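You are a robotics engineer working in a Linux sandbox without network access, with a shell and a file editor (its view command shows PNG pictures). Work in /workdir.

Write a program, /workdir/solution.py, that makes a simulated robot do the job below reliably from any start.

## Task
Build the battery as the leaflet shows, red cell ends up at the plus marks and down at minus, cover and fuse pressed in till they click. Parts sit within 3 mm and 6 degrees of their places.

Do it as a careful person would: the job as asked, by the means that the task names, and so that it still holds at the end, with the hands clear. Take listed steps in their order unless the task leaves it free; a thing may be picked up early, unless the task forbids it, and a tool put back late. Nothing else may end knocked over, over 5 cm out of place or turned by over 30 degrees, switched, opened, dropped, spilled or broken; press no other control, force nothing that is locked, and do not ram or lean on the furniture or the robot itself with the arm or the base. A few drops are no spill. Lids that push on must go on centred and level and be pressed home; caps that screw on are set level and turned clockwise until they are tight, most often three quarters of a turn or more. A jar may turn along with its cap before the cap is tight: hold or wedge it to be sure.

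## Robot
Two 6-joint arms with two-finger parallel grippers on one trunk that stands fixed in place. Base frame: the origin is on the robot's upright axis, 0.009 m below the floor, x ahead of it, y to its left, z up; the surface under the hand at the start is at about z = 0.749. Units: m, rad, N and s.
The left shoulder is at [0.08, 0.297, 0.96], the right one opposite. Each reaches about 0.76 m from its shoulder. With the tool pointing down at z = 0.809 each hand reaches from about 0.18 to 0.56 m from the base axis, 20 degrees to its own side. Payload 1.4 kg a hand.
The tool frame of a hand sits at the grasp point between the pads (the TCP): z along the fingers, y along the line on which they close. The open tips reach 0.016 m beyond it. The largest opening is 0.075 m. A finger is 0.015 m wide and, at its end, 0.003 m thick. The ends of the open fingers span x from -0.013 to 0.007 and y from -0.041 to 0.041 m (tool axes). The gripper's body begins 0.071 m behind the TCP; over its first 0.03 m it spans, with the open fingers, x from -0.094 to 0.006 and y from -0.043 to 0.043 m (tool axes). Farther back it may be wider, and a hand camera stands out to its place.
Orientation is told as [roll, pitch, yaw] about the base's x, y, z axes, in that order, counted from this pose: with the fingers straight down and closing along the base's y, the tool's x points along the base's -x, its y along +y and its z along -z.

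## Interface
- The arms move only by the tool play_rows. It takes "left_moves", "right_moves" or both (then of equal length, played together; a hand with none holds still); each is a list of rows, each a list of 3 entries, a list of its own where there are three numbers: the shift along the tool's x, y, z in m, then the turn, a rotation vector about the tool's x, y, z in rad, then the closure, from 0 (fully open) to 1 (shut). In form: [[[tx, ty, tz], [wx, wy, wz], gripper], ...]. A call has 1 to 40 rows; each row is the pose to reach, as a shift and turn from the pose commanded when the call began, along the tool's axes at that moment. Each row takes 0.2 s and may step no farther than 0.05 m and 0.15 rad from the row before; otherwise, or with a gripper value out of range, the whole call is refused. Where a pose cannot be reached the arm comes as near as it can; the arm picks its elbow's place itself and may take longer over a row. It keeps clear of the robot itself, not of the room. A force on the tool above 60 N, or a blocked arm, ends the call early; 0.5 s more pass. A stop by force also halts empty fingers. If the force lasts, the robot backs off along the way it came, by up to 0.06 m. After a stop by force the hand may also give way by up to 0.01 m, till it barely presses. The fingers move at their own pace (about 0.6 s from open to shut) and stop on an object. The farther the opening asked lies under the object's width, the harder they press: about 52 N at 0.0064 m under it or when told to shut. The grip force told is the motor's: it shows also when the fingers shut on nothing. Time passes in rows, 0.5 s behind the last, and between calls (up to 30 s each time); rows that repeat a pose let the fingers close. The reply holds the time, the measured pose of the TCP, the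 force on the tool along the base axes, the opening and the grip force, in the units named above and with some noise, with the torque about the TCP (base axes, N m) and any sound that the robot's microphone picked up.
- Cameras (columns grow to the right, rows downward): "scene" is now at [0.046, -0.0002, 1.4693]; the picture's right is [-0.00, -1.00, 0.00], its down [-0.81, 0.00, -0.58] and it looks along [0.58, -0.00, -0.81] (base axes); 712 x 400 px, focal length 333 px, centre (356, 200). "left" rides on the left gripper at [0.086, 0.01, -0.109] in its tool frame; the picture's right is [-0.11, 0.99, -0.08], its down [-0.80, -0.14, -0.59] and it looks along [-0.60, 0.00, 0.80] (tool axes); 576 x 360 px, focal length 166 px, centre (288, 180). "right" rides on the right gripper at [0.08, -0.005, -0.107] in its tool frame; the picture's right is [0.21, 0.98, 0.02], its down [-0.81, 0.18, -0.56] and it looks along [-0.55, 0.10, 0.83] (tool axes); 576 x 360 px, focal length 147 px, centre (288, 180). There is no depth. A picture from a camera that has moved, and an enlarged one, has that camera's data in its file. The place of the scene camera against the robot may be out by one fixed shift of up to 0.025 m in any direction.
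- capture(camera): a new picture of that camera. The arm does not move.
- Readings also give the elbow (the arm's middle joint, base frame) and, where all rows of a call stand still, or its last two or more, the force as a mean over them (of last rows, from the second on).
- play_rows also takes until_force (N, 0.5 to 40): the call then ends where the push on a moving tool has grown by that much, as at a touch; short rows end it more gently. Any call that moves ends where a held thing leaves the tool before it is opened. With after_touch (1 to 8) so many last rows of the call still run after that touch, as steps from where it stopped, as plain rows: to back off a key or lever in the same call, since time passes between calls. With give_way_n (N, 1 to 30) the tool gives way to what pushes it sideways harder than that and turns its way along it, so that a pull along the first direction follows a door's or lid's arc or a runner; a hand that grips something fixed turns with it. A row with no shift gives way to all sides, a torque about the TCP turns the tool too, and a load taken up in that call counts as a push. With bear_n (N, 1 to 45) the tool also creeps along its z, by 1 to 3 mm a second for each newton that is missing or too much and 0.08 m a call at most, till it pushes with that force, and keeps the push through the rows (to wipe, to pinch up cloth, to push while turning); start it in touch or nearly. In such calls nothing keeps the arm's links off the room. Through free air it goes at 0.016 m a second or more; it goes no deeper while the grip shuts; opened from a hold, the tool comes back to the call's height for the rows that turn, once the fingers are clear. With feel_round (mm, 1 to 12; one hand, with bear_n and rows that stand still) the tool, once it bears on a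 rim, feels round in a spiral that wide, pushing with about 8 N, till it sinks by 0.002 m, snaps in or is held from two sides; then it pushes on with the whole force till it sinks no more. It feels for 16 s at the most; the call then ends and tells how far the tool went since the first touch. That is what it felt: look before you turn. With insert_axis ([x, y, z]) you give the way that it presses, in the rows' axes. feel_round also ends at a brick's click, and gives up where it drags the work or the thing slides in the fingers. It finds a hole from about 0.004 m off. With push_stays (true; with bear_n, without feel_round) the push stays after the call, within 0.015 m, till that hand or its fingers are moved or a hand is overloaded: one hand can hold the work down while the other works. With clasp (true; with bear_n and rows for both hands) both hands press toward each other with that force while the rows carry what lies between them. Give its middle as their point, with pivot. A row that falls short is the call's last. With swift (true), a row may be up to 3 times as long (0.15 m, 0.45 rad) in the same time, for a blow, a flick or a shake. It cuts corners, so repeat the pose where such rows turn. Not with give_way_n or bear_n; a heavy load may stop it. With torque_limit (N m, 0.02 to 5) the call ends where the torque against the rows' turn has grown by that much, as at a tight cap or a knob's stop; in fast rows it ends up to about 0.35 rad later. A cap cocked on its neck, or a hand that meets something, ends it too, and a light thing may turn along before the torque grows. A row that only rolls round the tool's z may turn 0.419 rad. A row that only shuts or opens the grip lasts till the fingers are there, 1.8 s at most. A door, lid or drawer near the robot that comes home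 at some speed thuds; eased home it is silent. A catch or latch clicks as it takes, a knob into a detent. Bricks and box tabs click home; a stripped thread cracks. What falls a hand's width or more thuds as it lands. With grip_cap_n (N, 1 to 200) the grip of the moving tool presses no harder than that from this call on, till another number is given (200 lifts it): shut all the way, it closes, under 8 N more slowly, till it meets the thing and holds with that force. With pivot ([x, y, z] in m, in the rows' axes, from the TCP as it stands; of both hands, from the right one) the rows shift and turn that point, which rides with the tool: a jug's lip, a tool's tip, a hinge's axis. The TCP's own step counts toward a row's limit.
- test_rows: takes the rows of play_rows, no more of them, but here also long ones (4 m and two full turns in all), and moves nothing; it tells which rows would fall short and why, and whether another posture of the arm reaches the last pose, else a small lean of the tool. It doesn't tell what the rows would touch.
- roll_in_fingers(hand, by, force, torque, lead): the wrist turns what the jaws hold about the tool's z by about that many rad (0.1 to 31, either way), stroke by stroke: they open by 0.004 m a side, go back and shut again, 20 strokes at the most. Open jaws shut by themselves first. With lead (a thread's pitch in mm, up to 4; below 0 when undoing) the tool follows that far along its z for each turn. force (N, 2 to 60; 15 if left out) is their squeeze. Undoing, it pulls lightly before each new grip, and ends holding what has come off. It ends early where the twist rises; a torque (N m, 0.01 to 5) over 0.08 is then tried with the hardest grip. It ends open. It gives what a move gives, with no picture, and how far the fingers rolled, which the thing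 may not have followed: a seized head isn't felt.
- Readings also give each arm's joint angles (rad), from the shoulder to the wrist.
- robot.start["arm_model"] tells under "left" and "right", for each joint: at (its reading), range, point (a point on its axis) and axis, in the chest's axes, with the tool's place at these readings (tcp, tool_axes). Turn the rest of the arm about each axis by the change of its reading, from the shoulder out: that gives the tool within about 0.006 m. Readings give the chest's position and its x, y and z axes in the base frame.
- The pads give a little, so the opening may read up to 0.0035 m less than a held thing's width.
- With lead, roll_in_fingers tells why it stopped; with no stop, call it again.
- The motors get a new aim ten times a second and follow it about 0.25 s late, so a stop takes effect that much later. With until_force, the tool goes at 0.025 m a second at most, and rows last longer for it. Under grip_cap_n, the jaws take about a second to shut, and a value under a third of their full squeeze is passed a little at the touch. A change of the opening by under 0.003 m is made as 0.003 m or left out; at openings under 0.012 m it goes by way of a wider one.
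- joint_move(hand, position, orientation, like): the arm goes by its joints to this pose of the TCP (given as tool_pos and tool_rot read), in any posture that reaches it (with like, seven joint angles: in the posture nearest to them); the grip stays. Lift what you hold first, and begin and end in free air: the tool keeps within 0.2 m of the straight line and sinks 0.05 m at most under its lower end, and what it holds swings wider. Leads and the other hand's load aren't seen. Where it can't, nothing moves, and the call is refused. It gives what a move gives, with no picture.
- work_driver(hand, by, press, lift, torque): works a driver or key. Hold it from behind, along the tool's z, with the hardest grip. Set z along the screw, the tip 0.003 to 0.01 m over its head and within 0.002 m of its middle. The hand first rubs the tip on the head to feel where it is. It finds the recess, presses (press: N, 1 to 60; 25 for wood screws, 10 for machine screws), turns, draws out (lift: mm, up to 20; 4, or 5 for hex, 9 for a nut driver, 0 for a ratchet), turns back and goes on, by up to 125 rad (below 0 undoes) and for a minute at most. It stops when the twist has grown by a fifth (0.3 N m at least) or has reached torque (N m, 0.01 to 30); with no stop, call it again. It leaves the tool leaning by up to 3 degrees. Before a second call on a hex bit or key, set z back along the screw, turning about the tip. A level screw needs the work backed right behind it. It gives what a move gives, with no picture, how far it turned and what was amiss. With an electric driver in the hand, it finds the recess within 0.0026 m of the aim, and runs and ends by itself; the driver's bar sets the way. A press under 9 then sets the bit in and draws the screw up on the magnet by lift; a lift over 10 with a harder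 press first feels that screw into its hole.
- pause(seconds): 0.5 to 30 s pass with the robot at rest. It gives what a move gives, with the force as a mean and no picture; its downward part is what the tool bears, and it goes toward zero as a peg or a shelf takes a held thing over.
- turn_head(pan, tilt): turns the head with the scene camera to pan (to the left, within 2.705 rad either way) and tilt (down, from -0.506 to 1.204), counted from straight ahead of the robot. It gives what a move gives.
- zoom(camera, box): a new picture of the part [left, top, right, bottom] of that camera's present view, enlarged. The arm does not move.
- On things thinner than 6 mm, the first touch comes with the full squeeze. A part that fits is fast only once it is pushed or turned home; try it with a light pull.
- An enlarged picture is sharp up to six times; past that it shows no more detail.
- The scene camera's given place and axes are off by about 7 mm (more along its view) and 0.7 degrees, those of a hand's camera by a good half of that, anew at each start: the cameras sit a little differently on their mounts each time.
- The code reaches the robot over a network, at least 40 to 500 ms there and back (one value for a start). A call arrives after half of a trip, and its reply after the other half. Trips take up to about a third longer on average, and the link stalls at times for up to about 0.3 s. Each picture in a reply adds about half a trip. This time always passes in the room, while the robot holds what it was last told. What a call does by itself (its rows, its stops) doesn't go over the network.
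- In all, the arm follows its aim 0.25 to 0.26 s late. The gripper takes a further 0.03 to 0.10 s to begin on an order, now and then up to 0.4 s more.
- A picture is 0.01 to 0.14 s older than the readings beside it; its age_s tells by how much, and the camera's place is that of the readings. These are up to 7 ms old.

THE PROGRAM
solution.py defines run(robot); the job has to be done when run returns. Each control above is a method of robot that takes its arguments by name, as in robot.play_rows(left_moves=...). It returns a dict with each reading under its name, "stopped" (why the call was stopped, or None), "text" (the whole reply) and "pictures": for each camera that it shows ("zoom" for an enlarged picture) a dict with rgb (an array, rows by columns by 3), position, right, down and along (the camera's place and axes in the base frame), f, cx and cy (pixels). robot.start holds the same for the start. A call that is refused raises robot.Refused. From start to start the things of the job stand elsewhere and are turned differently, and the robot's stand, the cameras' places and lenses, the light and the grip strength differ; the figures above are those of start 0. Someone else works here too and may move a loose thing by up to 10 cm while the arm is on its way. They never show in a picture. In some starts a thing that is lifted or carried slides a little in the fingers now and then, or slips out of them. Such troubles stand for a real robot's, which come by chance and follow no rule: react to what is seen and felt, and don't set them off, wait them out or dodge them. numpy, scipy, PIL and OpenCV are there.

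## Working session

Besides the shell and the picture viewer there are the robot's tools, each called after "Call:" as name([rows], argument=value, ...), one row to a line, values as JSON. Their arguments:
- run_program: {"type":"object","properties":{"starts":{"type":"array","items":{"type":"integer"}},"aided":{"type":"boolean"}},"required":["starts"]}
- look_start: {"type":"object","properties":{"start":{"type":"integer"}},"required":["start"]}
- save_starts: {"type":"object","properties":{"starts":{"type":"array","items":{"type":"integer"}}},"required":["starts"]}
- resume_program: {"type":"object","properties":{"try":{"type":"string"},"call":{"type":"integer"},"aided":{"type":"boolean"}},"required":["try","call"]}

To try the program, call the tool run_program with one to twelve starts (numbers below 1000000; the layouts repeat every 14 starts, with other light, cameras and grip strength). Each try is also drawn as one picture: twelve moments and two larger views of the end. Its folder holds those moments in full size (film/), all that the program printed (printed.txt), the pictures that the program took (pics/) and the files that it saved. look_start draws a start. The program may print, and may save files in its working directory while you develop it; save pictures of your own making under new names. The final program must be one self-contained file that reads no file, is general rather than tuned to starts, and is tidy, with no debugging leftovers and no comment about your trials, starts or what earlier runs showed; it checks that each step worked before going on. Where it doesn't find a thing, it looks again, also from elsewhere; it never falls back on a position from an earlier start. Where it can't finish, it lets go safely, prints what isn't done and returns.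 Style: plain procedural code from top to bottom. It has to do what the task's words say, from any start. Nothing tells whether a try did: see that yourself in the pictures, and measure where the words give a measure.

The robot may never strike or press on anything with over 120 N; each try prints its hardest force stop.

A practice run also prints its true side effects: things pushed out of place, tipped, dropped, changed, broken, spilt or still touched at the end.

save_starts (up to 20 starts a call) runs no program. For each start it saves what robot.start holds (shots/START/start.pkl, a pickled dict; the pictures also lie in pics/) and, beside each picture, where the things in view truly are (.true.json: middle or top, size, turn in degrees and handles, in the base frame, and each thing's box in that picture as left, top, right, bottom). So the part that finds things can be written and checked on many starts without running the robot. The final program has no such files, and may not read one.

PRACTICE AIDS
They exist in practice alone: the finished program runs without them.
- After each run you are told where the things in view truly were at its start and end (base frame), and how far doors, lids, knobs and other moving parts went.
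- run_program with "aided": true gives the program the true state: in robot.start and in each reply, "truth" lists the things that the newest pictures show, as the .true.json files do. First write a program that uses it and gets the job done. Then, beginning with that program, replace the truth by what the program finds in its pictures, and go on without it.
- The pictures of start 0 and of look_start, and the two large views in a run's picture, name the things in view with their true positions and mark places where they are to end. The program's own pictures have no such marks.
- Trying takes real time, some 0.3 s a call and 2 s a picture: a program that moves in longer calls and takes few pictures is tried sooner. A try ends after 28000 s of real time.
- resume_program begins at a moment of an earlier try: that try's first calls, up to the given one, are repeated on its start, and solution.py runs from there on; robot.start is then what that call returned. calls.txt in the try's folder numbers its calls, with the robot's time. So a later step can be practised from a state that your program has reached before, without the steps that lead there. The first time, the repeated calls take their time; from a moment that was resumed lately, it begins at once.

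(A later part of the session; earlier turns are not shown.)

View /workdir/all.png

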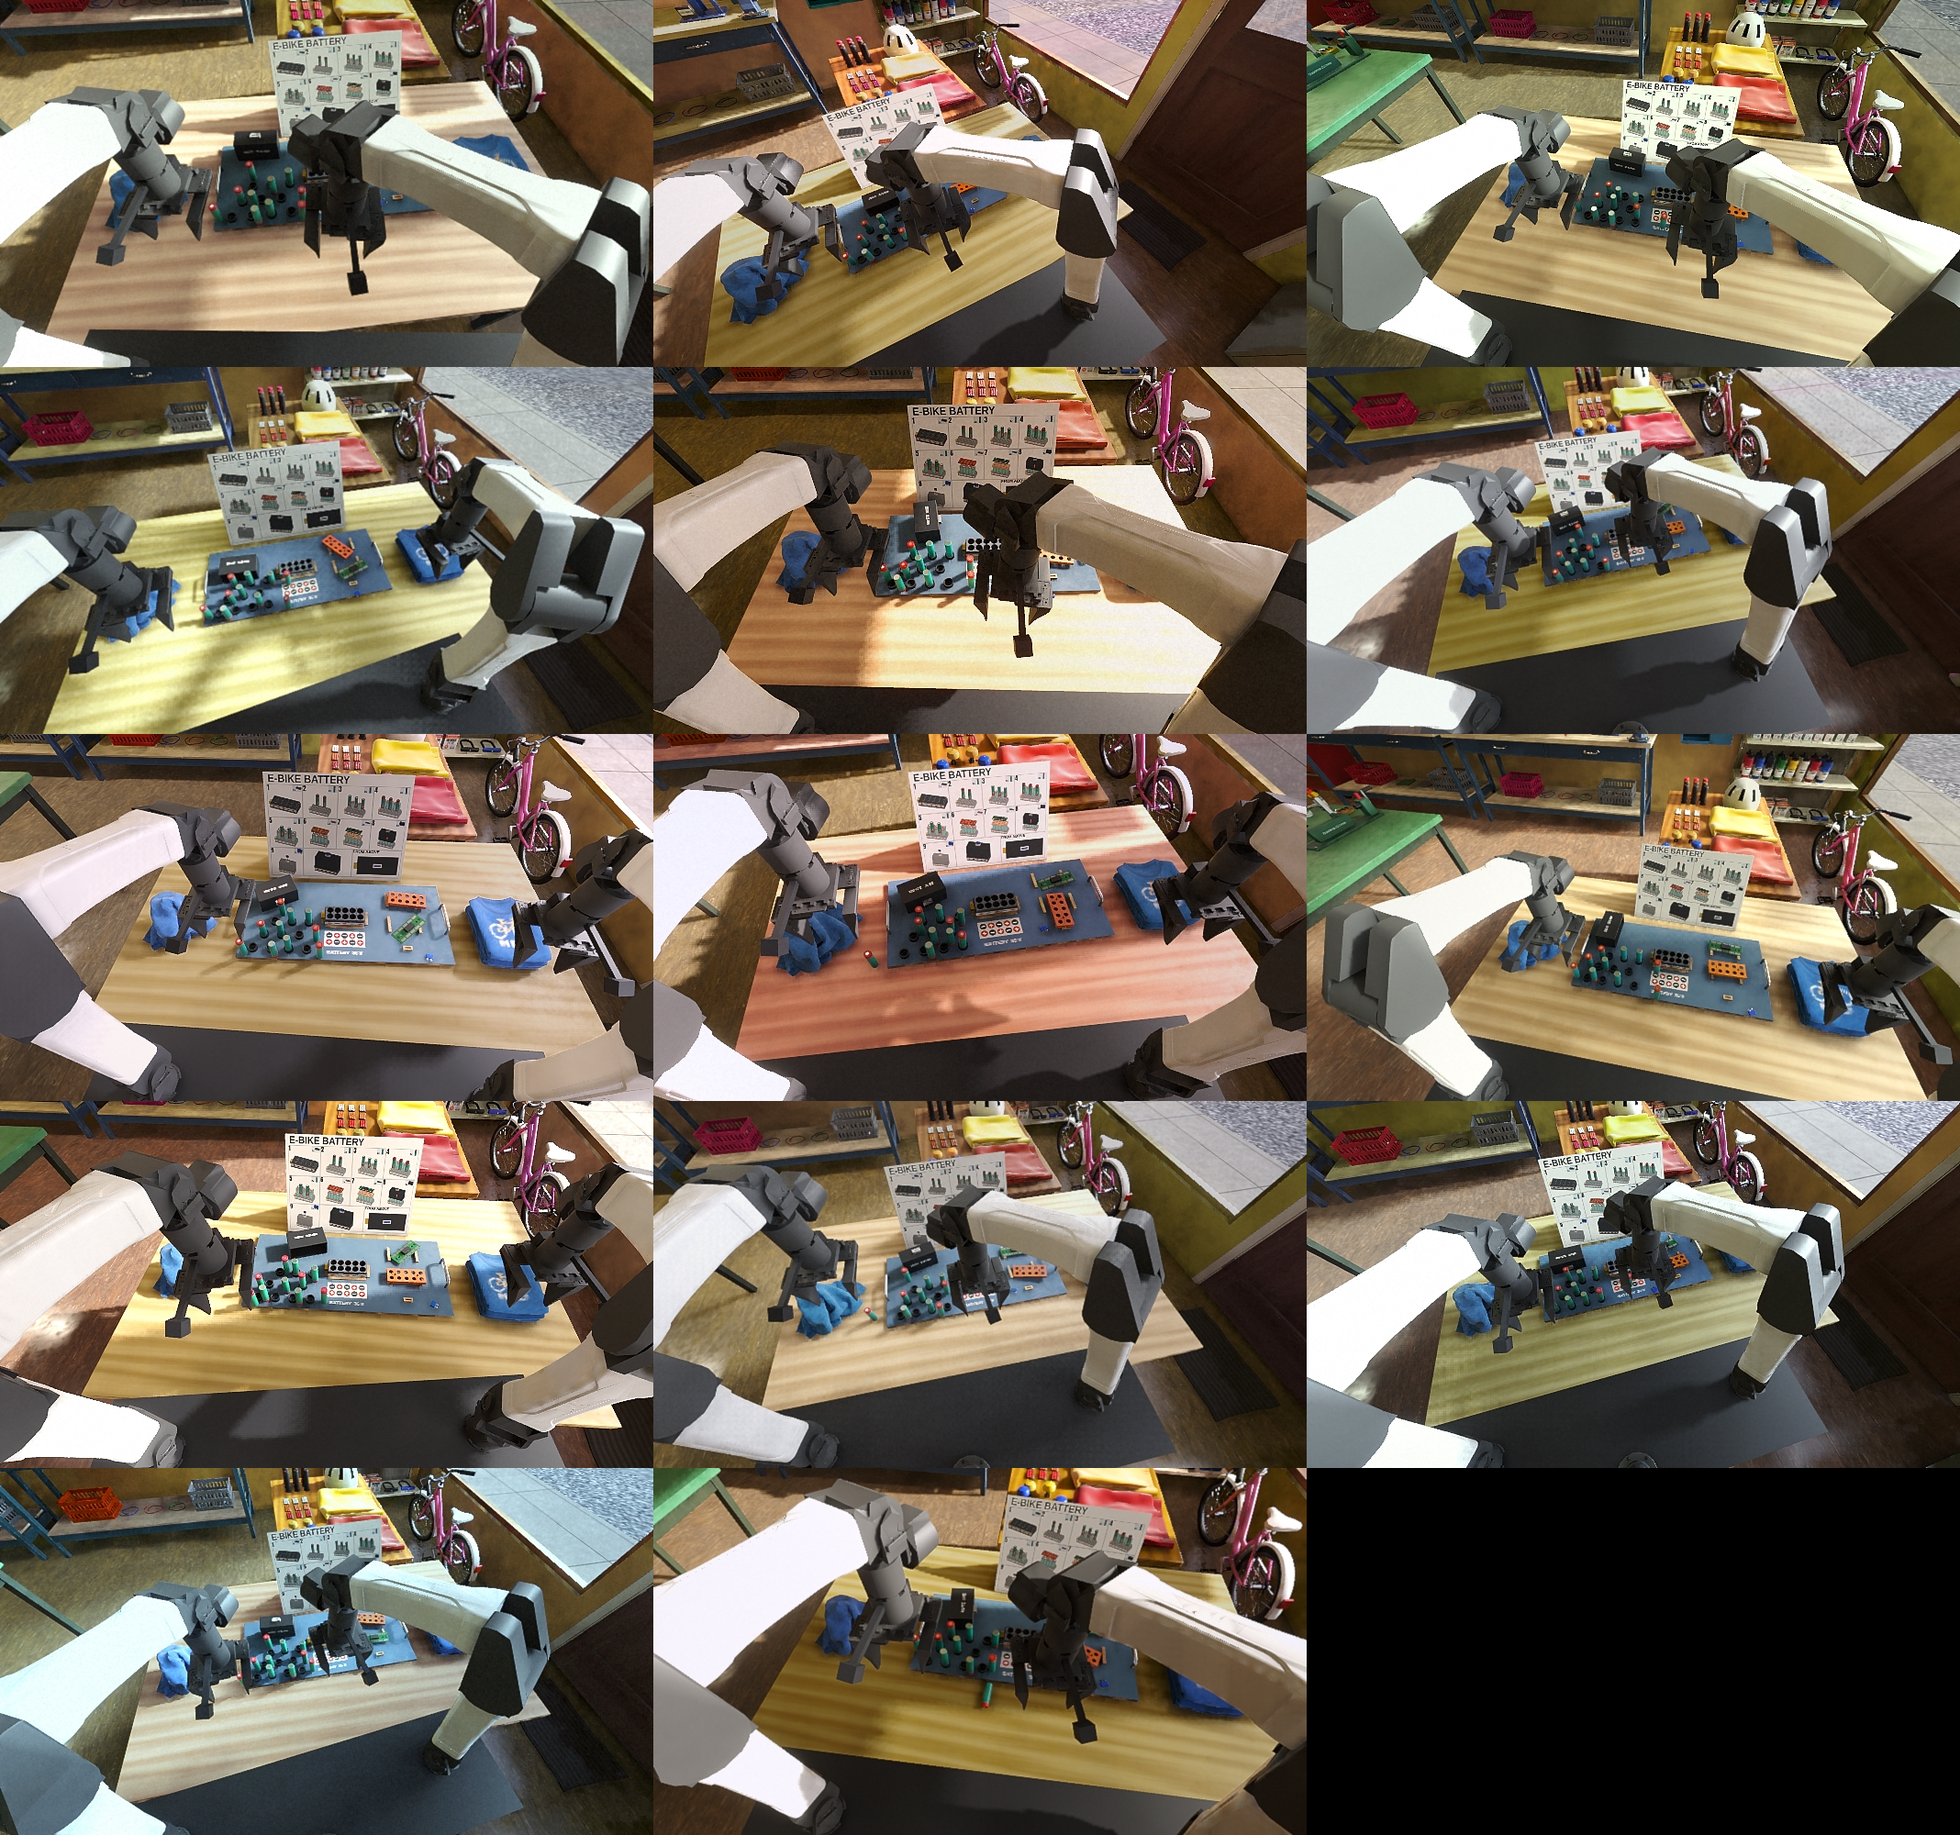

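```bash
cd /workdir; cat > solution.py <<'E'
import numpy as np, pickle
from scipy.spatial.transform import Rotation as Rot
R0=np.diag([-1.,1,-1])
def rot(rpy): return Rot.from_euler('xyz',rpy).as_matrix()@R0
def run(robot):
    s=robot.start
    mv={}
    for h,y in (('left',0.45),('right',-0.45)):
        p=np.array(s[h+'_tool_pos']);R=rot(s[h+'_tool_rot'])
        d=R.T@(np.array([0.25,y,1.0])-p)
        mv[h+'_moves']=[[list(d*(i+1)/14),[0,0,0],0] for i in range(14)]
    r=robot.play_rows(**mv)
    print(r['text']); print(r.keys(), r['pictures'].keys())
    r=robot.turn_head(pan=0,tilt=0.9)
    print(r['text']); print(r['pictures'].keys())
    r=robot.capture(camera='scene')
    print(r['text'])
    print(r.get('truth'))
    c=r['pictures']['scene']
    def pj(P):
        d=np.array(P)-c['position']; return np.array([c['cx']+c['f']*d@c['right']/(d@c['along']),c['cy']+c['f']*d@c['down']/(d@c['along'])])
    def zm(P,w):
        u,v=pj(P); h=w*400/712
        r=robot.zoom(camera='scene',box=[int(u-w/2),int(v-h/2),int(u+w/2),int(v+h/2)])
        z=r['pictures']['zoom']
        print(r['text'],{k:(v if k!='rgb' else v.shape) for k,v in z.items()})
    zm([0.8,-0.03,0.92],240)
    zm([0.55,-0.05,0.76],280)
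    for P in ([0.8,0.07,0.98],[0.8,-0.13,0.98],[0.8,0.07,0.85],[0.8,-0.13,0.85],[0.5,0.13,0.78],[0.5,-0.05,0.76],[0.55,-0.25,0.76],[0.44,-0.25,0.76],[0.62,0.13,0.78]):
        zm(P,118)
E
```

```text
(no output)
```

Call:
run_program(starts=[6,0], aided=true)

```text
start 6: the program ran to its end; ended at 6 s after 14 calls; force stops 0; side effects: none; picture: runs/002_start6/film.png
truly, at the start (base frame, m): battery cell middle [0.398, 0.033, 0.785], turned -56.0 degrees; battery cell middle [0.412, 0.123, 0.785], turned -4.0 degrees; battery cell middle [0.391, 0.159, 0.785], turned 98.0 degrees; battery cell middle [0.394, 0.247, 0.785], turned 154.0 degrees; battery cell middle [0.45, 0.047, 0.785], turned 83.0 degrees; battery cell middle [0.458, 0.15, 0.785], turned -13.0 degrees; battery cell middle [0.456, 0.202, 0.785], turned 122.0 degrees; battery cell middle [0.506, 0.074, 0.785], turned -57.0 degrees; battery cell middle [0.505, 0.126, 0.785], turned 51.0 degrees; battery cell middle [0.535, 0.158, 0.785], turned 97.0 degrees; cell spacer middle [0.608, -0.229, 0.769], turned -95.0 degrees; contact board middle [0.505, -0.227, 0.763], turned 134.0 degrees; battery cover middle [0.593, 0.184, 0.779], turned -62.0 degrees; blade fuse middle [0.412, -0.276, 0.755], turned 77.0 degrees; folded blue t-shirt middle [0.51, -0.502, 0.791], turned -88.0 degrees; folded blue t-shirt middle [0.512, -0.501, 0.77], turned -87.0 degrees
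truly, at the end (base frame, m): battery cell middle [0.398, 0.033, 0.785], turned -56.0 degrees; battery cell middle [0.412, 0.123, 0.785], turned -4.0 degrees; battery cell middle [0.391, 0.159, 0.785], turned 98.0 degrees; battery cell middle [0.394, 0.247, 0.785], turned 154.0 degrees; battery cell middle [0.45, 0.047, 0.785], turned 83.0 degrees; battery cell middle [0.458, 0.15, 0.785], turned -13.0 degrees; battery cell middle [0.456, 0.202, 0.785], turned 122.0 degrees; battery cell middle [0.506, 0.074, 0.785], turned -57.0 degrees; battery cell middle [0.505, 0.126, 0.785], turned 51.0 degrees; battery cell middle [0.535, 0.158, 0.785], turned 97.0 degrees; cell spacer middle [0.608, -0.229, 0.769], turned -95.0 degrees; contact board middle [0.505, -0.227, 0.763], turned 134.0 degrees; battery cover middle [0.593, 0.184, 0.779], turned -62.0 degrees; blade fuse middle [0.412, -0.276, 0.755], turned 77.0 degrees; folded blue t-shirt middle [0.51, -0.502, 0.791], turned -88.0 degrees; blue t-shirt middle [0.49, 0.463, 0.771], its own corners (two of the hem, then the upper outer ends) [[0.412, 0.454, 0.741], [0.484, 0.466, 0.741], [0.544, 0.364, 0.741], [0.434, 0.537, 0.741]], the middle of its top edge [0.575, 0.442, 0.745], 20% lying open
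 an f, cx and cy of its own {'position': array([4.9900e-02, 2.0000e-04, 1.4738e+00]), 'right': array([ 0.0022, -1.    ,  0.    ]), 'down': array([-0.7851, -0.0017, -0.6193]), 'along': array([ 0.6193,  0.0013, -0.7851]), 'f': 1815.8, 'cx': 75.4, 'cy': 806.0, 'age_s': 0.049, 'rgb': (400, 712, 3)}
6.03 times; it has an f, cx and cy of its own {'position': array([4.9900e-02, 2.0000e-04, 1.4738e+00]), 'right': array([ 0.0022, -1.    ,  0.    ]), 'down': array([-0.7851, -0.0017, -0.6193]), 'along': array([ 0.6193,  0.0013, -0.7851]), 'f': 1835.2, 'cx': 488.7, 'cy': 592.2, 'age_s': 0.029, 'rgb': (400, 712, 3)}
6.03 times; it has an f, cx and cy of its own {'position': array([4.9900e-02, 2.0000e-04, 1.4738e+00]), 'right': array([ 0.0022, -1.    ,  0.    ]), 'down': array([-0.7851, -0.0017, -0.6193]), 'along': array([ 0.6193,  0.0013, -0.7851]), 'f': 1835.2, 'cx': 102.6, 'cy': 592.2, 'age_s': 0.052, 'rgb': (400, 712, 3)}
5.97 times; it has an f, cx and cy of its own {'position': array([4.9900e-02, 2.0000e-04, 1.4738e+00]), 'right': array([ 0.0022, -1.    ,  0.    ]), 'down': array([-0.7851, -0.0017, -0.6193]), 'along': array([ 0.6193,  0.0013, -0.7851]), 'f': 1815.8, 'cx': 642.6, 'cy': 35.8, 'age_s': 0.042, 'rgb': (400, 712, 3)}
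6.03 times; it has an f, cx and cy of its own {'position': array([4.9900e-02, 2.0000e-04, 1.4738e+00]), 'right': array([ 0.0022, -1.    ,  0.    ]), 'down': array([-0.7851, -0.0017, -0.6193]), 'along': array([ 0.6193,  0.0013, -0.7851]), 'f': 1835.2, 'cx': 247.4, 'cy': 6.9, 'age_s': 0.022, 'rgb': (400, 712, 3)}
6.03 times; it has an f, cx and cy of its own {'position': array([4.9900e-02, 2.0000e-04, 1.4738e+00]), 'right': array([ 0.0022, -1.    ,  0.    ]), 'down': array([-0.7851, -0.0017, -0.6193]), 'along': array([ 0.6193,  0.0013, -0.7851]), 'f': 1835.2, 'cx': -168.9, 'cy': 97.4, 'age_s': 0.035, 'rgb': (400, 712, 3)}
6.03 times; it has an f, cx and cy of its own {'position': array([4.9900e-02, 2.0000e-04, 1.4738e+00]), 'right': array([ 0.0022, -1.    ,  0.    ]), 'down': array([-0.7851, -0.0017, -0.6193]), 'along': array([ 0.6193,  0.0013, -0.7851]), 'f': 1835.2, 'cx': -217.2, 'cy': -107.7, 'age_s': 0.049, 'rgb': (400, 712, 3)}
6.03 times; it has an f, cx and cy of its own {'position': array([4.9900e-02, 2.0000e-04, 1.4738e+00]), 'right': array([ 0.0022, -1.    ,  0.    ]), 'down': array([-0.7851, -0.0017, -0.6193]), 'along': array([ 0.6193,  0.0013, -0.7851]), 'f': 1835.2, 'cx': 621.5, 'cy': 242.2, 'age_s': 0.029, 'rgb': (400, 712, 3)}

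start 0: the program ran to its end; ended at 9 s after 14 calls; force stops 0; side effects: none; picture: runs/002_start0/film.png
truly, at the start (base frame, m): battery cell middle [0.455, 0.061, 0.795], turned -118.0 degrees; battery cell middle [0.459, 0.144, 0.795], turned 114.0 degrees; battery cell middle [0.44, 0.176, 0.795], turned 150.0 degrees; battery cell middle [0.445, 0.28, 0.795], turned -72.0 degrees; battery cell middle [0.497, 0.063, 0.795], turned 76.0 degrees; battery cell middle [0.485, 0.19, 0.795], turned 96.0 degrees; battery cell middle [0.496, 0.226, 0.795], turned -162.0 degrees; battery cell middle [0.558, 0.103, 0.795], turned 46.0 degrees; battery cell middle [0.53, 0.146, 0.795], turned -35.0 degrees; battery cell middle [0.579, 0.21, 0.795], turned -20.0 degrees; cell spacer middle [0.608, -0.187, 0.779], turned 86.0 degrees; contact board middle [0.688, -0.174, 0.776], turned 103.0 degrees; battery cover middle [0.673, 0.205, 0.802], turned 95.0 degrees; blade fuse middle [0.501, -0.153, 0.764], turned -149.0 degrees; blue t-shirt middle [0.507, 0.489, 0.781], its own corners (two of the hem, then the upper outer ends) [[0.431, 0.472, 0.751], [0.501, 0.491, 0.751], [0.57, 0.395, 0.75], [0.444, 0.557, 0.75]], the middle of its top edge [0.594, 0.475, 0.754], 20% lying open; battery base middle [0.593, 0.003, 0.775], turned -83.0 degrees
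truly, at the end (base frame, m): battery cell middle [0.455, 0.061, 0.795], turned -118.0 degrees; battery cell middle [0.459, 0.144, 0.795], turned 114.0 degrees; battery cell middle [0.44, 0.176, 0.795], turned 150.0 degrees; battery cell middle [0.445, 0.28, 0.795], turned -72.0 degrees; battery cell middle [0.497, 0.063, 0.795], turned 76.0 degrees; battery cell middle [0.485, 0.19, 0.795], turned 96.0 degrees; battery cell middle [0.496, 0.226, 0.795], turned -162.0 degrees; battery cell middle [0.558, 0.103, 0.795], turned 46.0 degrees; battery cell middle [0.53, 0.146, 0.795], turned -35.0 degrees; battery cell middle [0.579, 0.21, 0.795], turned -20.0 degrees; cell spacer middle [0.608, -0.187, 0.779], turned 86.0 degrees; contact board middle [0.688, -0.174, 0.776], turned 103.0 degrees; battery cover middle [0.673, 0.205, 0.802], turned 95.0 degrees; blade fuse middle [0.501, -0.153, 0.764], turned -149.0 degrees; blue t-shirt middle [0.507, 0.489, 0.781], its own corners (two of the hem, then the upper outer ends) [[0.431, 0.472, 0.751], [0.501, 0.491, 0.751], [0.57, 0.395, 0.75], [0.444, 0.557, 0.75]], the middle of its top edge [0.594, 0.475, 0.754], 20% lying open; folded blue t-shirt middle [0.614, -0.471, 0.801], turned -83.0 degrees
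wn {'position': array([ 5.0100e-02, -1.0000e-04,  1.4739e+00]), 'right': array([-0.0013, -1.    ,  0.    ]), 'down': array([-0.784 ,  0.001 , -0.6207]), 'along': array([ 0.6207, -0.0008, -0.784 ]), 'f': 2006.9, 'cx': 54.3, 'cy': 863.7, 'age_s': 0.095, 'rgb': (400, 712, 3)}
5.97 times; it has an f, cx and cy of its own {'position': array([ 5.0100e-02, -1.0000e-04,  1.4739e+00]), 'right': array([-0.0013, -1.    ,  0.    ]), 'down': array([-0.784 ,  0.001 , -0.6207]), 'along': array([ 0.6207, -0.0008, -0.784 ]), 'f': 1985.7, 'cx': 505.3, 'cy': 620.9, 'age_s': 0.109, 'rgb': (400, 712, 3)}
5.97 times; it has an f, cx and cy of its own {'position': array([ 5.0100e-02, -1.0000e-04,  1.4739e+00]), 'right': array([-0.0013, -1.    ,  0.    ]), 'down': array([-0.784 ,  0.001 , -0.6207]), 'along': array([ 0.6207, -0.0008, -0.784 ]), 'f': 1985.7, 'cx': 93.3, 'cy': 620.9, 'age_s': 0.113, 'rgb': (400, 712, 3)}
6.03 times; it has an f, cx and cy of its own {'position': array([ 5.0100e-02, -1.0000e-04,  1.4739e+00]), 'right': array([-0.0013, -1.    ,  0.    ]), 'down': array([-0.784 ,  0.001 , -0.6207]), 'along': array([ 0.6207, -0.0008, -0.784 ]), 'f': 2006.9, 'cx': 675.8, 'cy': 12.9, 'age_s': 0.085, 'rgb': (400, 712, 3)}
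6.03 times; it has an f, cx and cy of its own {'position': array([ 5.0100e-02, -1.0000e-04,  1.4739e+00]), 'right': array([-0.0013, -1.    ,  0.    ]), 'down': array([-0.784 ,  0.001 , -0.6207]), 'along': array([ 0.6207, -0.0008, -0.784 ]), 'f': 2006.9, 'cx': 241.4, 'cy': -11.2, 'age_s': 0.099, 'rgb': (400, 712, 3)}
6.03 times; it has an f, cx and cy of its own {'position': array([ 5.0100e-02, -1.0000e-04,  1.4739e+00]), 'right': array([-0.0013, -1.    ,  0.    ]), 'down': array([-0.784 ,  0.001 , -0.6207]), 'along': array([ 0.6207, -0.0008, -0.784 ]), 'f': 2006.9, 'cx': -217.2, 'cy': 85.4, 'age_s': 0.103, 'rgb': (400, 712, 3)}
5.97 times; it has an f, cx and cy of its own {'position': array([ 5.0100e-02, -1.0000e-04,  1.4739e+00]), 'right': array([-0.0013, -1.    ,  0.    ]), 'down': array([-0.784 ,  0.001 , -0.6207]), 'along': array([ 0.6207, -0.0008, -0.784 ]), 'f': 1985.7, 'cx': -258.9, 'cy': -137.3, 'age_s': 0.084, 'rgb': (400, 712, 3)}
5.97 times; it has an f, cx and cy of its own {'position': array([ 5.0100e-02, -1.0000e-04,  1.4739e+00]), 'right': array([-0.0013, -1.    ,  0.    ]), 'down': array([-0.784 ,  0.001 , -0.6207]), 'along': array([ 0.6207, -0.0008, -0.784 ]), 'f': 1985.7, 'cx': 648.5, 'cy': 238.8, 'age_s': 0.088, 'rgb': (400, 712, 3)}
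```

```bash
cd /workdir; ls runs/002_start6 runs/002_start6/pics; cat runs/002_start6/calls.txt | cut -c1-300; head -c 4500 runs/002_start6/printed.txt
```

```text
runs/002_start6:
calls.txt
film
film.png
pics
printed.txt
solution.py

runs/002_start6/pics:
000_left.json
000_left.png
000_right.json
000_right.png
000_scene.json
000_scene.png
003_scene.json
003_scene.png
004_zoom.json
004_zoom.png
005_zoom.json
005_zoom.png
006_zoom.json
006_zoom.png
007_zoom.json
007_zoom.png
008_zoom.json
008_zoom.png
009_zoom.json
009_zoom.png
010_zoom.json
010_zoom.png
011_zoom.json
011_zoom.png
012_zoom.json
012_zoom.png
013_zoom.json
013_zoom.png
014_zoom.json
014_zoom.png
1 3.4 s play_rows
2 4.5 s turn_head
3 4.5 s capture
4 4.6 s zoom
5 4.7 s zoom
6 4.8 s zoom
7 4.9 s zoom
8 5.0 s zoom
9 5.1 s zoom
10 5.2 s zoom
11 5.2 s zoom
12 5.3 s zoom
13 5.4 s zoom
14 5.5 s zoom
clock: 3.4
left_tool_pos: [0.2484, 0.4487, 0.9997]
left_tool_rot: [0.011, -0.008, 0.012]
left_wrist_force: [-1.0, -1.5, -1.5]
left_torque: [0.02, -0.02, 0.04]
left_width: 0.0752
left_gripper_force: 0.1
left_joint angles: [-0.569, 0.005, 0.0, 1.742, 1.382, 1.576, -0.557]
left_elbow: [0.0781, 0.311, 1.224]
right_tool_pos: [0.2525, -0.4483, 0.9875]
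right_tool_rot: [0.035, 0.045, -0.026]
right_wrist_force: [0.6, 1.5, -2.0]
right_torque: [-0.04, -0.04, -0.04]
right_width: 0.0752
right_gripper_force: 0.0
right_joint angles: [-0.567, 0.08, 0.0, 1.721, 1.398, 1.566, -0.539]
right_elbow: [0.0949, -0.3219, 1.2232]
left joints allow a turn about the tool's z of: [1.396, -2.793]
right joints allow a turn about the tool's z of: [2.793, -1.571]
chest position: [0.0, -0.0, 0.9599]
chest axes: [[1.0, 0.0, 0.0], [0.0, 1.0, 0.0], [0.0, 0.0, 1.0]]
head pan, tilt: [0.056, 0.965]
dict_keys(['stopped', 'text', 'clock', 'left_tool_pos', 'left_tool_rot', 'left_wrist_force', 'left_torque', 'left_width', 'left_gripper_force', 'left_joint angles', 'left_elbow', 'right_tool_pos', 'right_tool_rot', 'right_wrist_force', 'right_torque', 'right_width', 'right_gripper_force', 'right_joint angles', 'right_elbow', "left joints allow a turn about the tool's z of", "right joints allow a turn about the tool's z of", 'chest position', 'chest axes', 'head pan, tilt', 'truth', 'pictures']) dict_keys([])
clock: 4.5
left_tool_pos: [0.2479, 0.4488, 0.9995]
left_tool_rot: [0.007, -0.003, 0.0]
left_wrist_force: [-1.8, -1.9, -2.1]
left_torque: [0.04, -0.02, 0.02]
left_width: 0.0752
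left_gripper_force: 0.1
left_joint angles: [-0.569, 0.007, 0.0, 1.742, 1.386, 1.574, -0.569]
left_elbow: [0.0781, 0.3118, 1.224]
right_tool_pos: [0.2522, -0.4483, 0.9876]
right_tool_rot: [0.035, 0.047, -0.023]
right_wrist_force: [-0.4, -0.1, -1.5]
right_torque: [0.0, -0.08, -0.05]
right_width: 0.0752
right_gripper_force: 0.0
right_joint angles: [-0.567, 0.08, 0.0, 1.721, 1.4, 1.566, -0.543]
right_elbow: [0.0949, -0.3219, 1.2232]
chest position: [0.0, -0.0, 0.9599]
chest axes: [[1.0, 0.0, 0.0], [0.0, 1.0, 0.0], [0.0, 0.0, 1.0]]
head pan, tilt: [0.002, 0.902]
dict_keys([])
taken
[{'name': 'battery cell', 'centre': [0.398, 0.033, 0.785], 'size': [0.019, 0.019, 0.067], 'yaw': -56.0, 'tilt': 0, 'foot_top_z': [0.752, 0.819]}, {'name': 'battery cell', 'centre': [0.412, 0.123, 0.785], 'size': [0.019, 0.019, 0.067], 'yaw': -4.0, 'tilt': 180, 'foot_top_z': [0.752, 0.819]}, {'name': 'battery cell', 'centre': [0.391, 0.159, 0.785], 'size': [0.019, 0.019, 0.067], 'yaw': 98.0, 'tilt': 180, 'foot_top_z': [0.752, 0.819]}, {'name': 'battery cell', 'centre': [0.394, 0.247, 0.785], 'size': [0.019, 0.019, 0.067], 'yaw': 154.0, 'tilt': 0, 'foot_top_z': [0.752, 0.819]}, {'name': 'battery cell', 'centre': [0.45, 0.047, 0.785], 'size': [0.019, 0.019, 0.067], 'yaw': 83.0, 'tilt': 0, 'foot_top_z': [0.752, 0.819]}, {'name': 'battery cell', 'centre': [0.458, 0.15, 0.785], 'size': [0.019, 0.019, 0.067], 'yaw': -13.0, 'tilt': 180, 'foot_top_z': [0.752, 0.819]}, {'name': 'battery cell', 'centre': [0.456, 0.202, 0.785], 'size': [0.019, 0.019, 0.067], 'yaw': 122.0, 'tilt': 0, 'foot_top_z': [0.752, 0.819]}, {'name': 'battery cell', 'centre': [0.506, 0.074, 0.785], 'size': [0.019, 0.019, 0.067], 'yaw': -57.0, 'tilt': 180, 'foot_top_z': [0.752, 0.819]}, {'name': 'battery cell', 'centre': [0.505, 0.126, 0.785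], 'size': [0.019, 0.019, 0.067], 'yaw': 51.0, 'tilt': 180, 'foot_top_z': [0.752, 0.819]}, {'name': 'battery cell', 'centre': [0.535, 0.158, 0.785], 'size': [0.019, 0.019, 0.067], 'yaw': 97.0, 'tilt': 0, 'foot_top_z': [0.752, 0.819]}, {'name': 'cell spacer', 'centre': [0.608, -0.229, 0.769], 'size': [0.117, 0.049, 0.018], 'yaw': -95.0, 'tilt': 0, 'foot_top_z': [0.76, 0.778]}, {'name': 'contact board', 'centre': [0.505, -0.227, 0.763], 'size': [0.111, 0.043, 0.011], 'yaw': 134.0, 'tilt': 6, 'foot_top_z': [0.752, 0.774]}, {'name': 'battery cover', 'centre': [0.593, 0.184, 0.779], 'size': [0.123, 0.055, 0.08], 'yaw': -62.0, 'tilt': 90, 'foot_top_z': [0.752, 0.807]}, {'name': 'blade fuse', 'centre': [0.412, -0.276, 0.755], 'size': [0.02, 0.005, 0.02], 'yaw': 77.0, 'tilt': 90, 'foot_top_z': [0.752, 0.757]}, {'name': 'folded blue t-shirt', 'centre': [0.51, -0.502, 0.791], 'size': [0.189, 0.229, 0.021], 'yaw': -88.0, 'tilt': 0, 'foot_top_z': [0.781, 0.802]}, {'name': 'blue t-shirt', 'centre': [0.49, 0.463, 0.771], 'corners': [[0.416, 0.557, 0.746], [0.388, 0.51, 0.744], [0.544, 0.347, 0.75], [0.59, 0.421, 0.741]], 'top_z': 0
```

View /workdir/runs/002_start6/film.png

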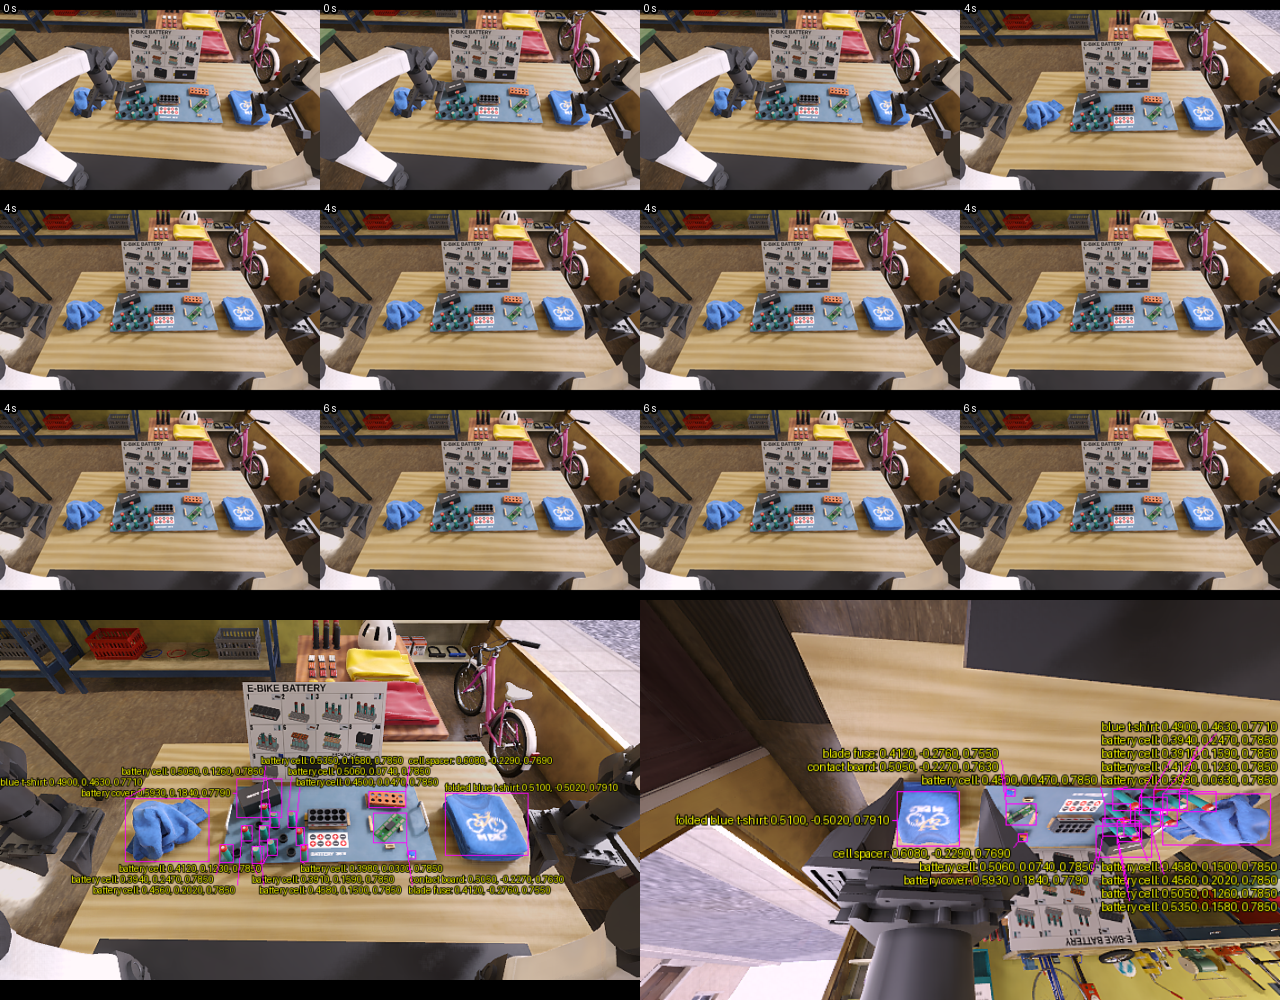

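```bash
cd /workdir; cat > mont.py <<'E'
import sys
from PIL import Image
# usage: mont.py out cols scale files...
out,cols,sc=sys.argv[1],int(sys.argv[2]),float(sys.argv[3])
ims=[Image.open(f).convert('RGB') for f in sys.argv[4:]]
ims=[i.resize((int(i.width*sc),int(i.height*sc)),Image.LANCZOS) for i in ims]
w=max(i.width for i in ims);h=max(i.height for i in ims)
W=Image.new('RGB',(w*cols,h*((len(ims)+cols-1)//cols)))
for k,i in enumerate(ims): W.paste(i,(w*(k%cols),h*(k//cols)))
W.save(out)
E
P=runs/002_start6/pics; python3 mont.py a.png 2 1.2 $P/00{6,7,8,9}_zoom.png; python3 mont.py b.png 2 1.2 $P/005_zoom.png $P/01{0,1,2,3,4}_zoom.png
```

```text
(no output)
```

View /workdir/a.png

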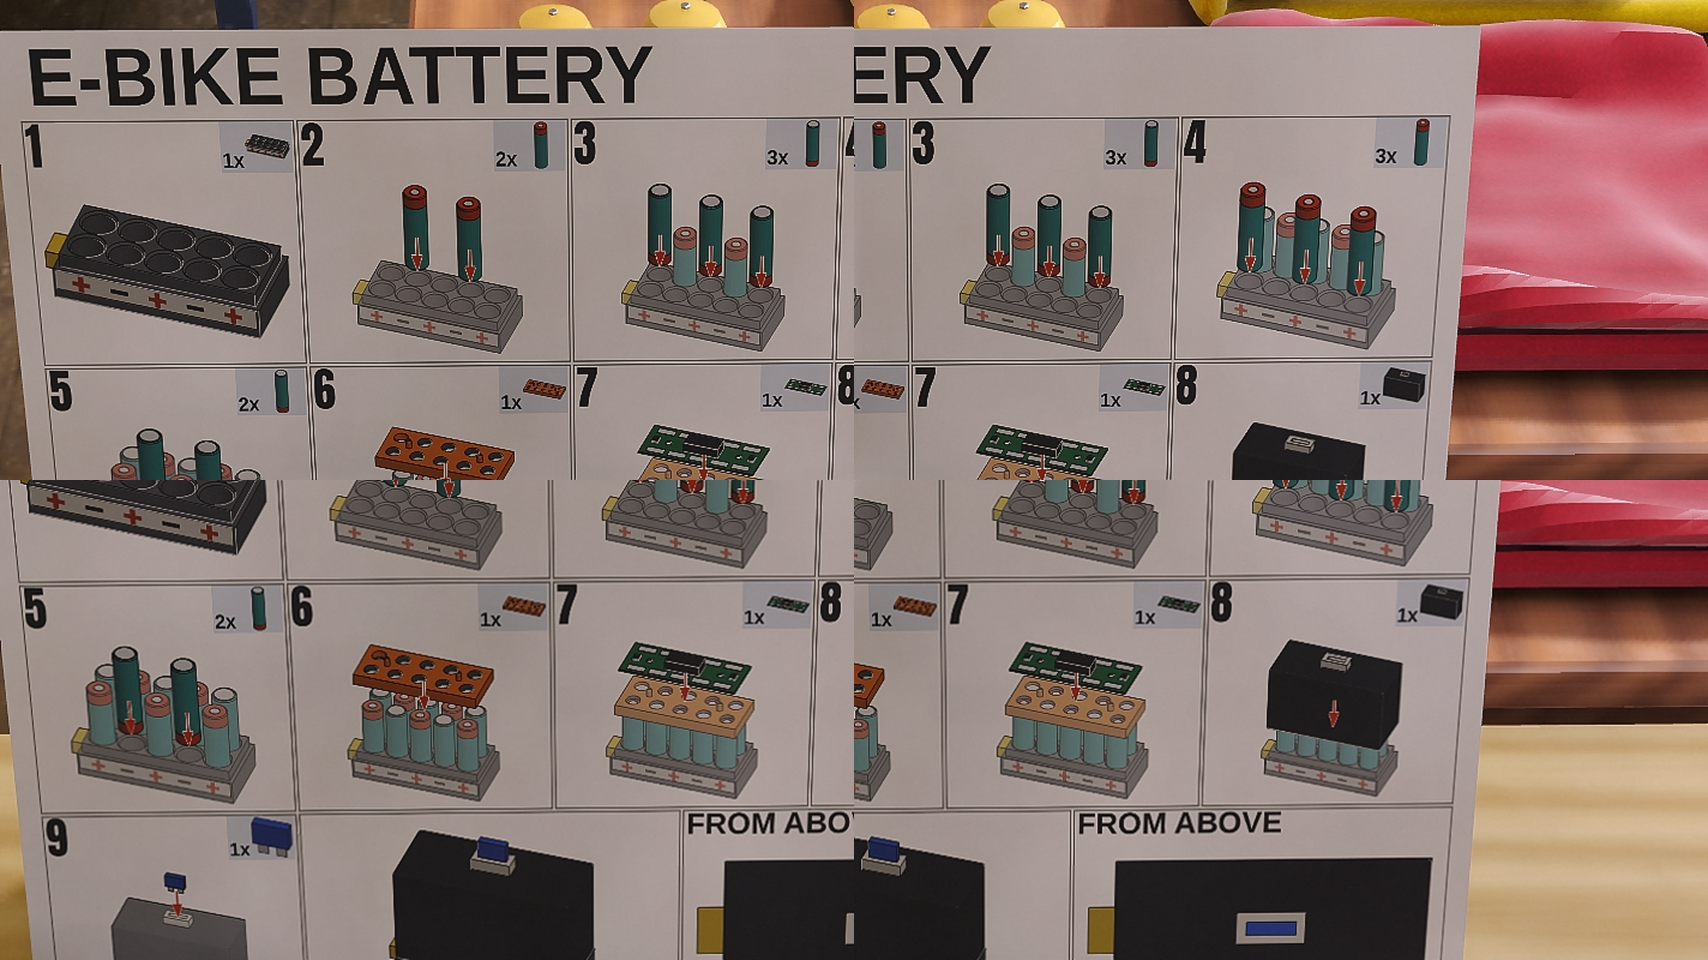

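View /workdir/b.png

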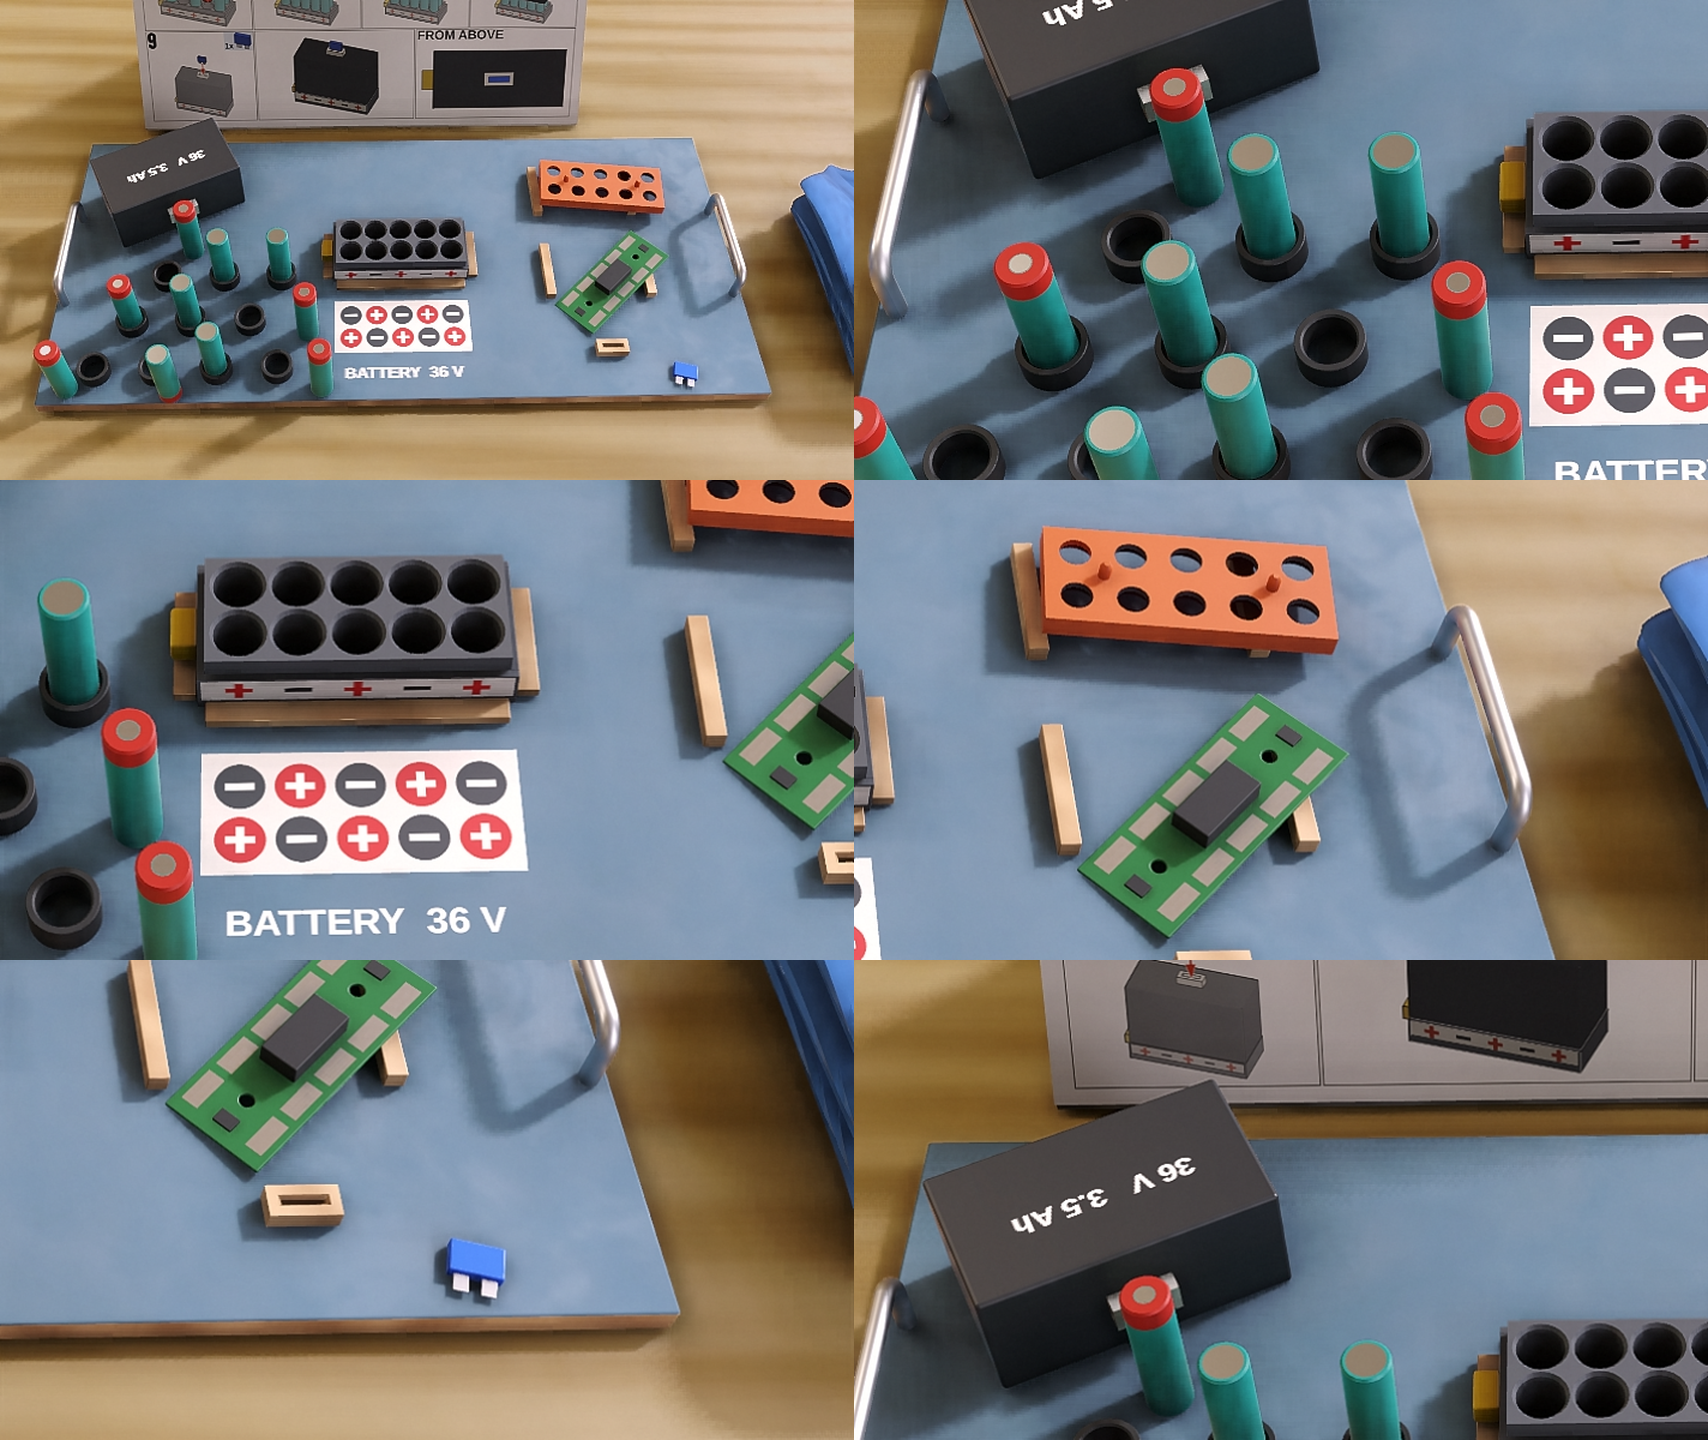

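Call:
save_starts(starts=[14,15,16,17,18,19,20,21,22,23,24,25,26,27,28,29,30,31,32,33])

```text
shots/14: start.pkl, pics/000_scene.true.json, pics/000_right.true.json, pics/000_left.true.json
shots/15: start.pkl, pics/000_scene.true.json, pics/000_right.true.json, pics/000_left.true.json
shots/16: start.pkl, pics/000_scene.true.json, pics/000_right.true.json, pics/000_left.true.json
shots/17: start.pkl, pics/000_scene.true.json, pics/000_right.true.json, pics/000_left.true.json
shots/18: start.pkl, pics/000_scene.true.json, pics/000_right.true.json, pics/000_left.true.json
shots/19: start.pkl, pics/000_scene.true.json, pics/000_right.true.json, pics/000_left.true.json
shots/20: start.pkl, pics/000_scene.true.json, pics/000_right.true.json, pics/000_left.true.json
shots/21: start.pkl, pics/000_scene.true.json, pics/000_right.true.json, pics/000_left.true.json
shots/22: start.pkl, pics/000_scene.true.json, pics/000_right.true.json, pics/000_left.true.json
shots/23: start.pkl, pics/000_scene.true.json, pics/000_right.true.json, pics/000_left.true.json
shots/24: start.pkl, pics/000_scene.true.json, pics/000_right.true.json, pics/000_left.true.json
shots/25: start.pkl, pics/000_scene.true.json, pics/000_right.true.json, pics/000_left.true.json
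shots/26: start.pkl, pics/000_scene.true.json, pics/000_right.true.json, pics/000_left.true.json
shots/27: start.pkl, pics/000_scene.true.json, pics/000_right.true.json, pics/000_left.true.json
shots/28: start.pkl, pics/000_scene.true.json, pics/000_right.true.json, pics/000_left.true.json
shots/29: start.pkl, pics/000_scene.true.json, pics/000_right.true.json, pics/000_left.true.json
shots/30: start.pkl, pics/000_scene.true.json, pics/000_right.true.json, pics/000_left.true.json
shots/31: start.pkl, pics/000_scene.true.json, pics/000_right.true.json, pics/000_left.true.json
shots/32: start.pkl, pics/000_scene.true.json, pics/000_right.true.json, pics/000_left.true.json
shots/33: start.pkl, pics/000_scene.true.json, pics/000_right.true.json, pics/000_left.true.json
```

Call:
save_starts(starts=[34,35,36,37,38,39,40,41,42,43,44,45,46,47,48,49,50,51,52,53])

```text
shots/34: start.pkl, pics/000_scene.true.json, pics/000_right.true.json, pics/000_left.true.json
shots/35: start.pkl, pics/000_scene.true.json, pics/000_right.true.json, pics/000_left.true.json
shots/36: start.pkl, pics/000_scene.true.json, pics/000_right.true.json, pics/000_left.true.json
shots/37: start.pkl, pics/000_scene.true.json, pics/000_right.true.json, pics/000_left.true.json
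shots/38: start.pkl, pics/000_scene.true.json, pics/000_right.true.json, pics/000_left.true.json
shots/39: start.pkl, pics/000_scene.true.json, pics/000_right.true.json, pics/000_left.true.json
shots/40: start.pkl, pics/000_scene.true.json, pics/000_right.true.json, pics/000_left.true.json
shots/41: start.pkl, pics/000_scene.true.json, pics/000_right.true.json, pics/000_left.true.json
shots/42: start.pkl, pics/000_scene.true.json, pics/000_right.true.json, pics/000_left.true.json
shots/43: start.pkl, pics/000_scene.true.json, pics/000_right.true.json, pics/000_left.true.json
shots/44: start.pkl, pics/000_scene.true.json, pics/000_right.true.json, pics/000_left.true.json
shots/45: start.pkl, pics/000_scene.true.json, pics/000_right.true.json, pics/000_left.true.json
shots/46: start.pkl, pics/000_scene.true.json, pics/000_right.true.json, pics/000_left.true.json
shots/47: start.pkl, pics/000_scene.true.json, pics/000_right.true.json, pics/000_left.true.json
shots/48: start.pkl, pics/000_scene.true.json, pics/000_right.true.json, pics/000_left.true.json
shots/49: start.pkl, pics/000_scene.true.json, pics/000_right.true.json, pics/000_left.true.json
shots/50: start.pkl, pics/000_scene.true.json, pics/000_right.true.json, pics/000_left.true.json
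shots/51: start.pkl, pics/000_scene.true.json, pics/000_right.true.json, pics/000_left.true.json
shots/52: start.pkl, pics/000_scene.true.json, pics/000_right.true.json, pics/000_left.true.json
shots/53: start.pkl, pics/000_scene.true.json, pics/000_right.true.json, pics/000_left.true.json
```

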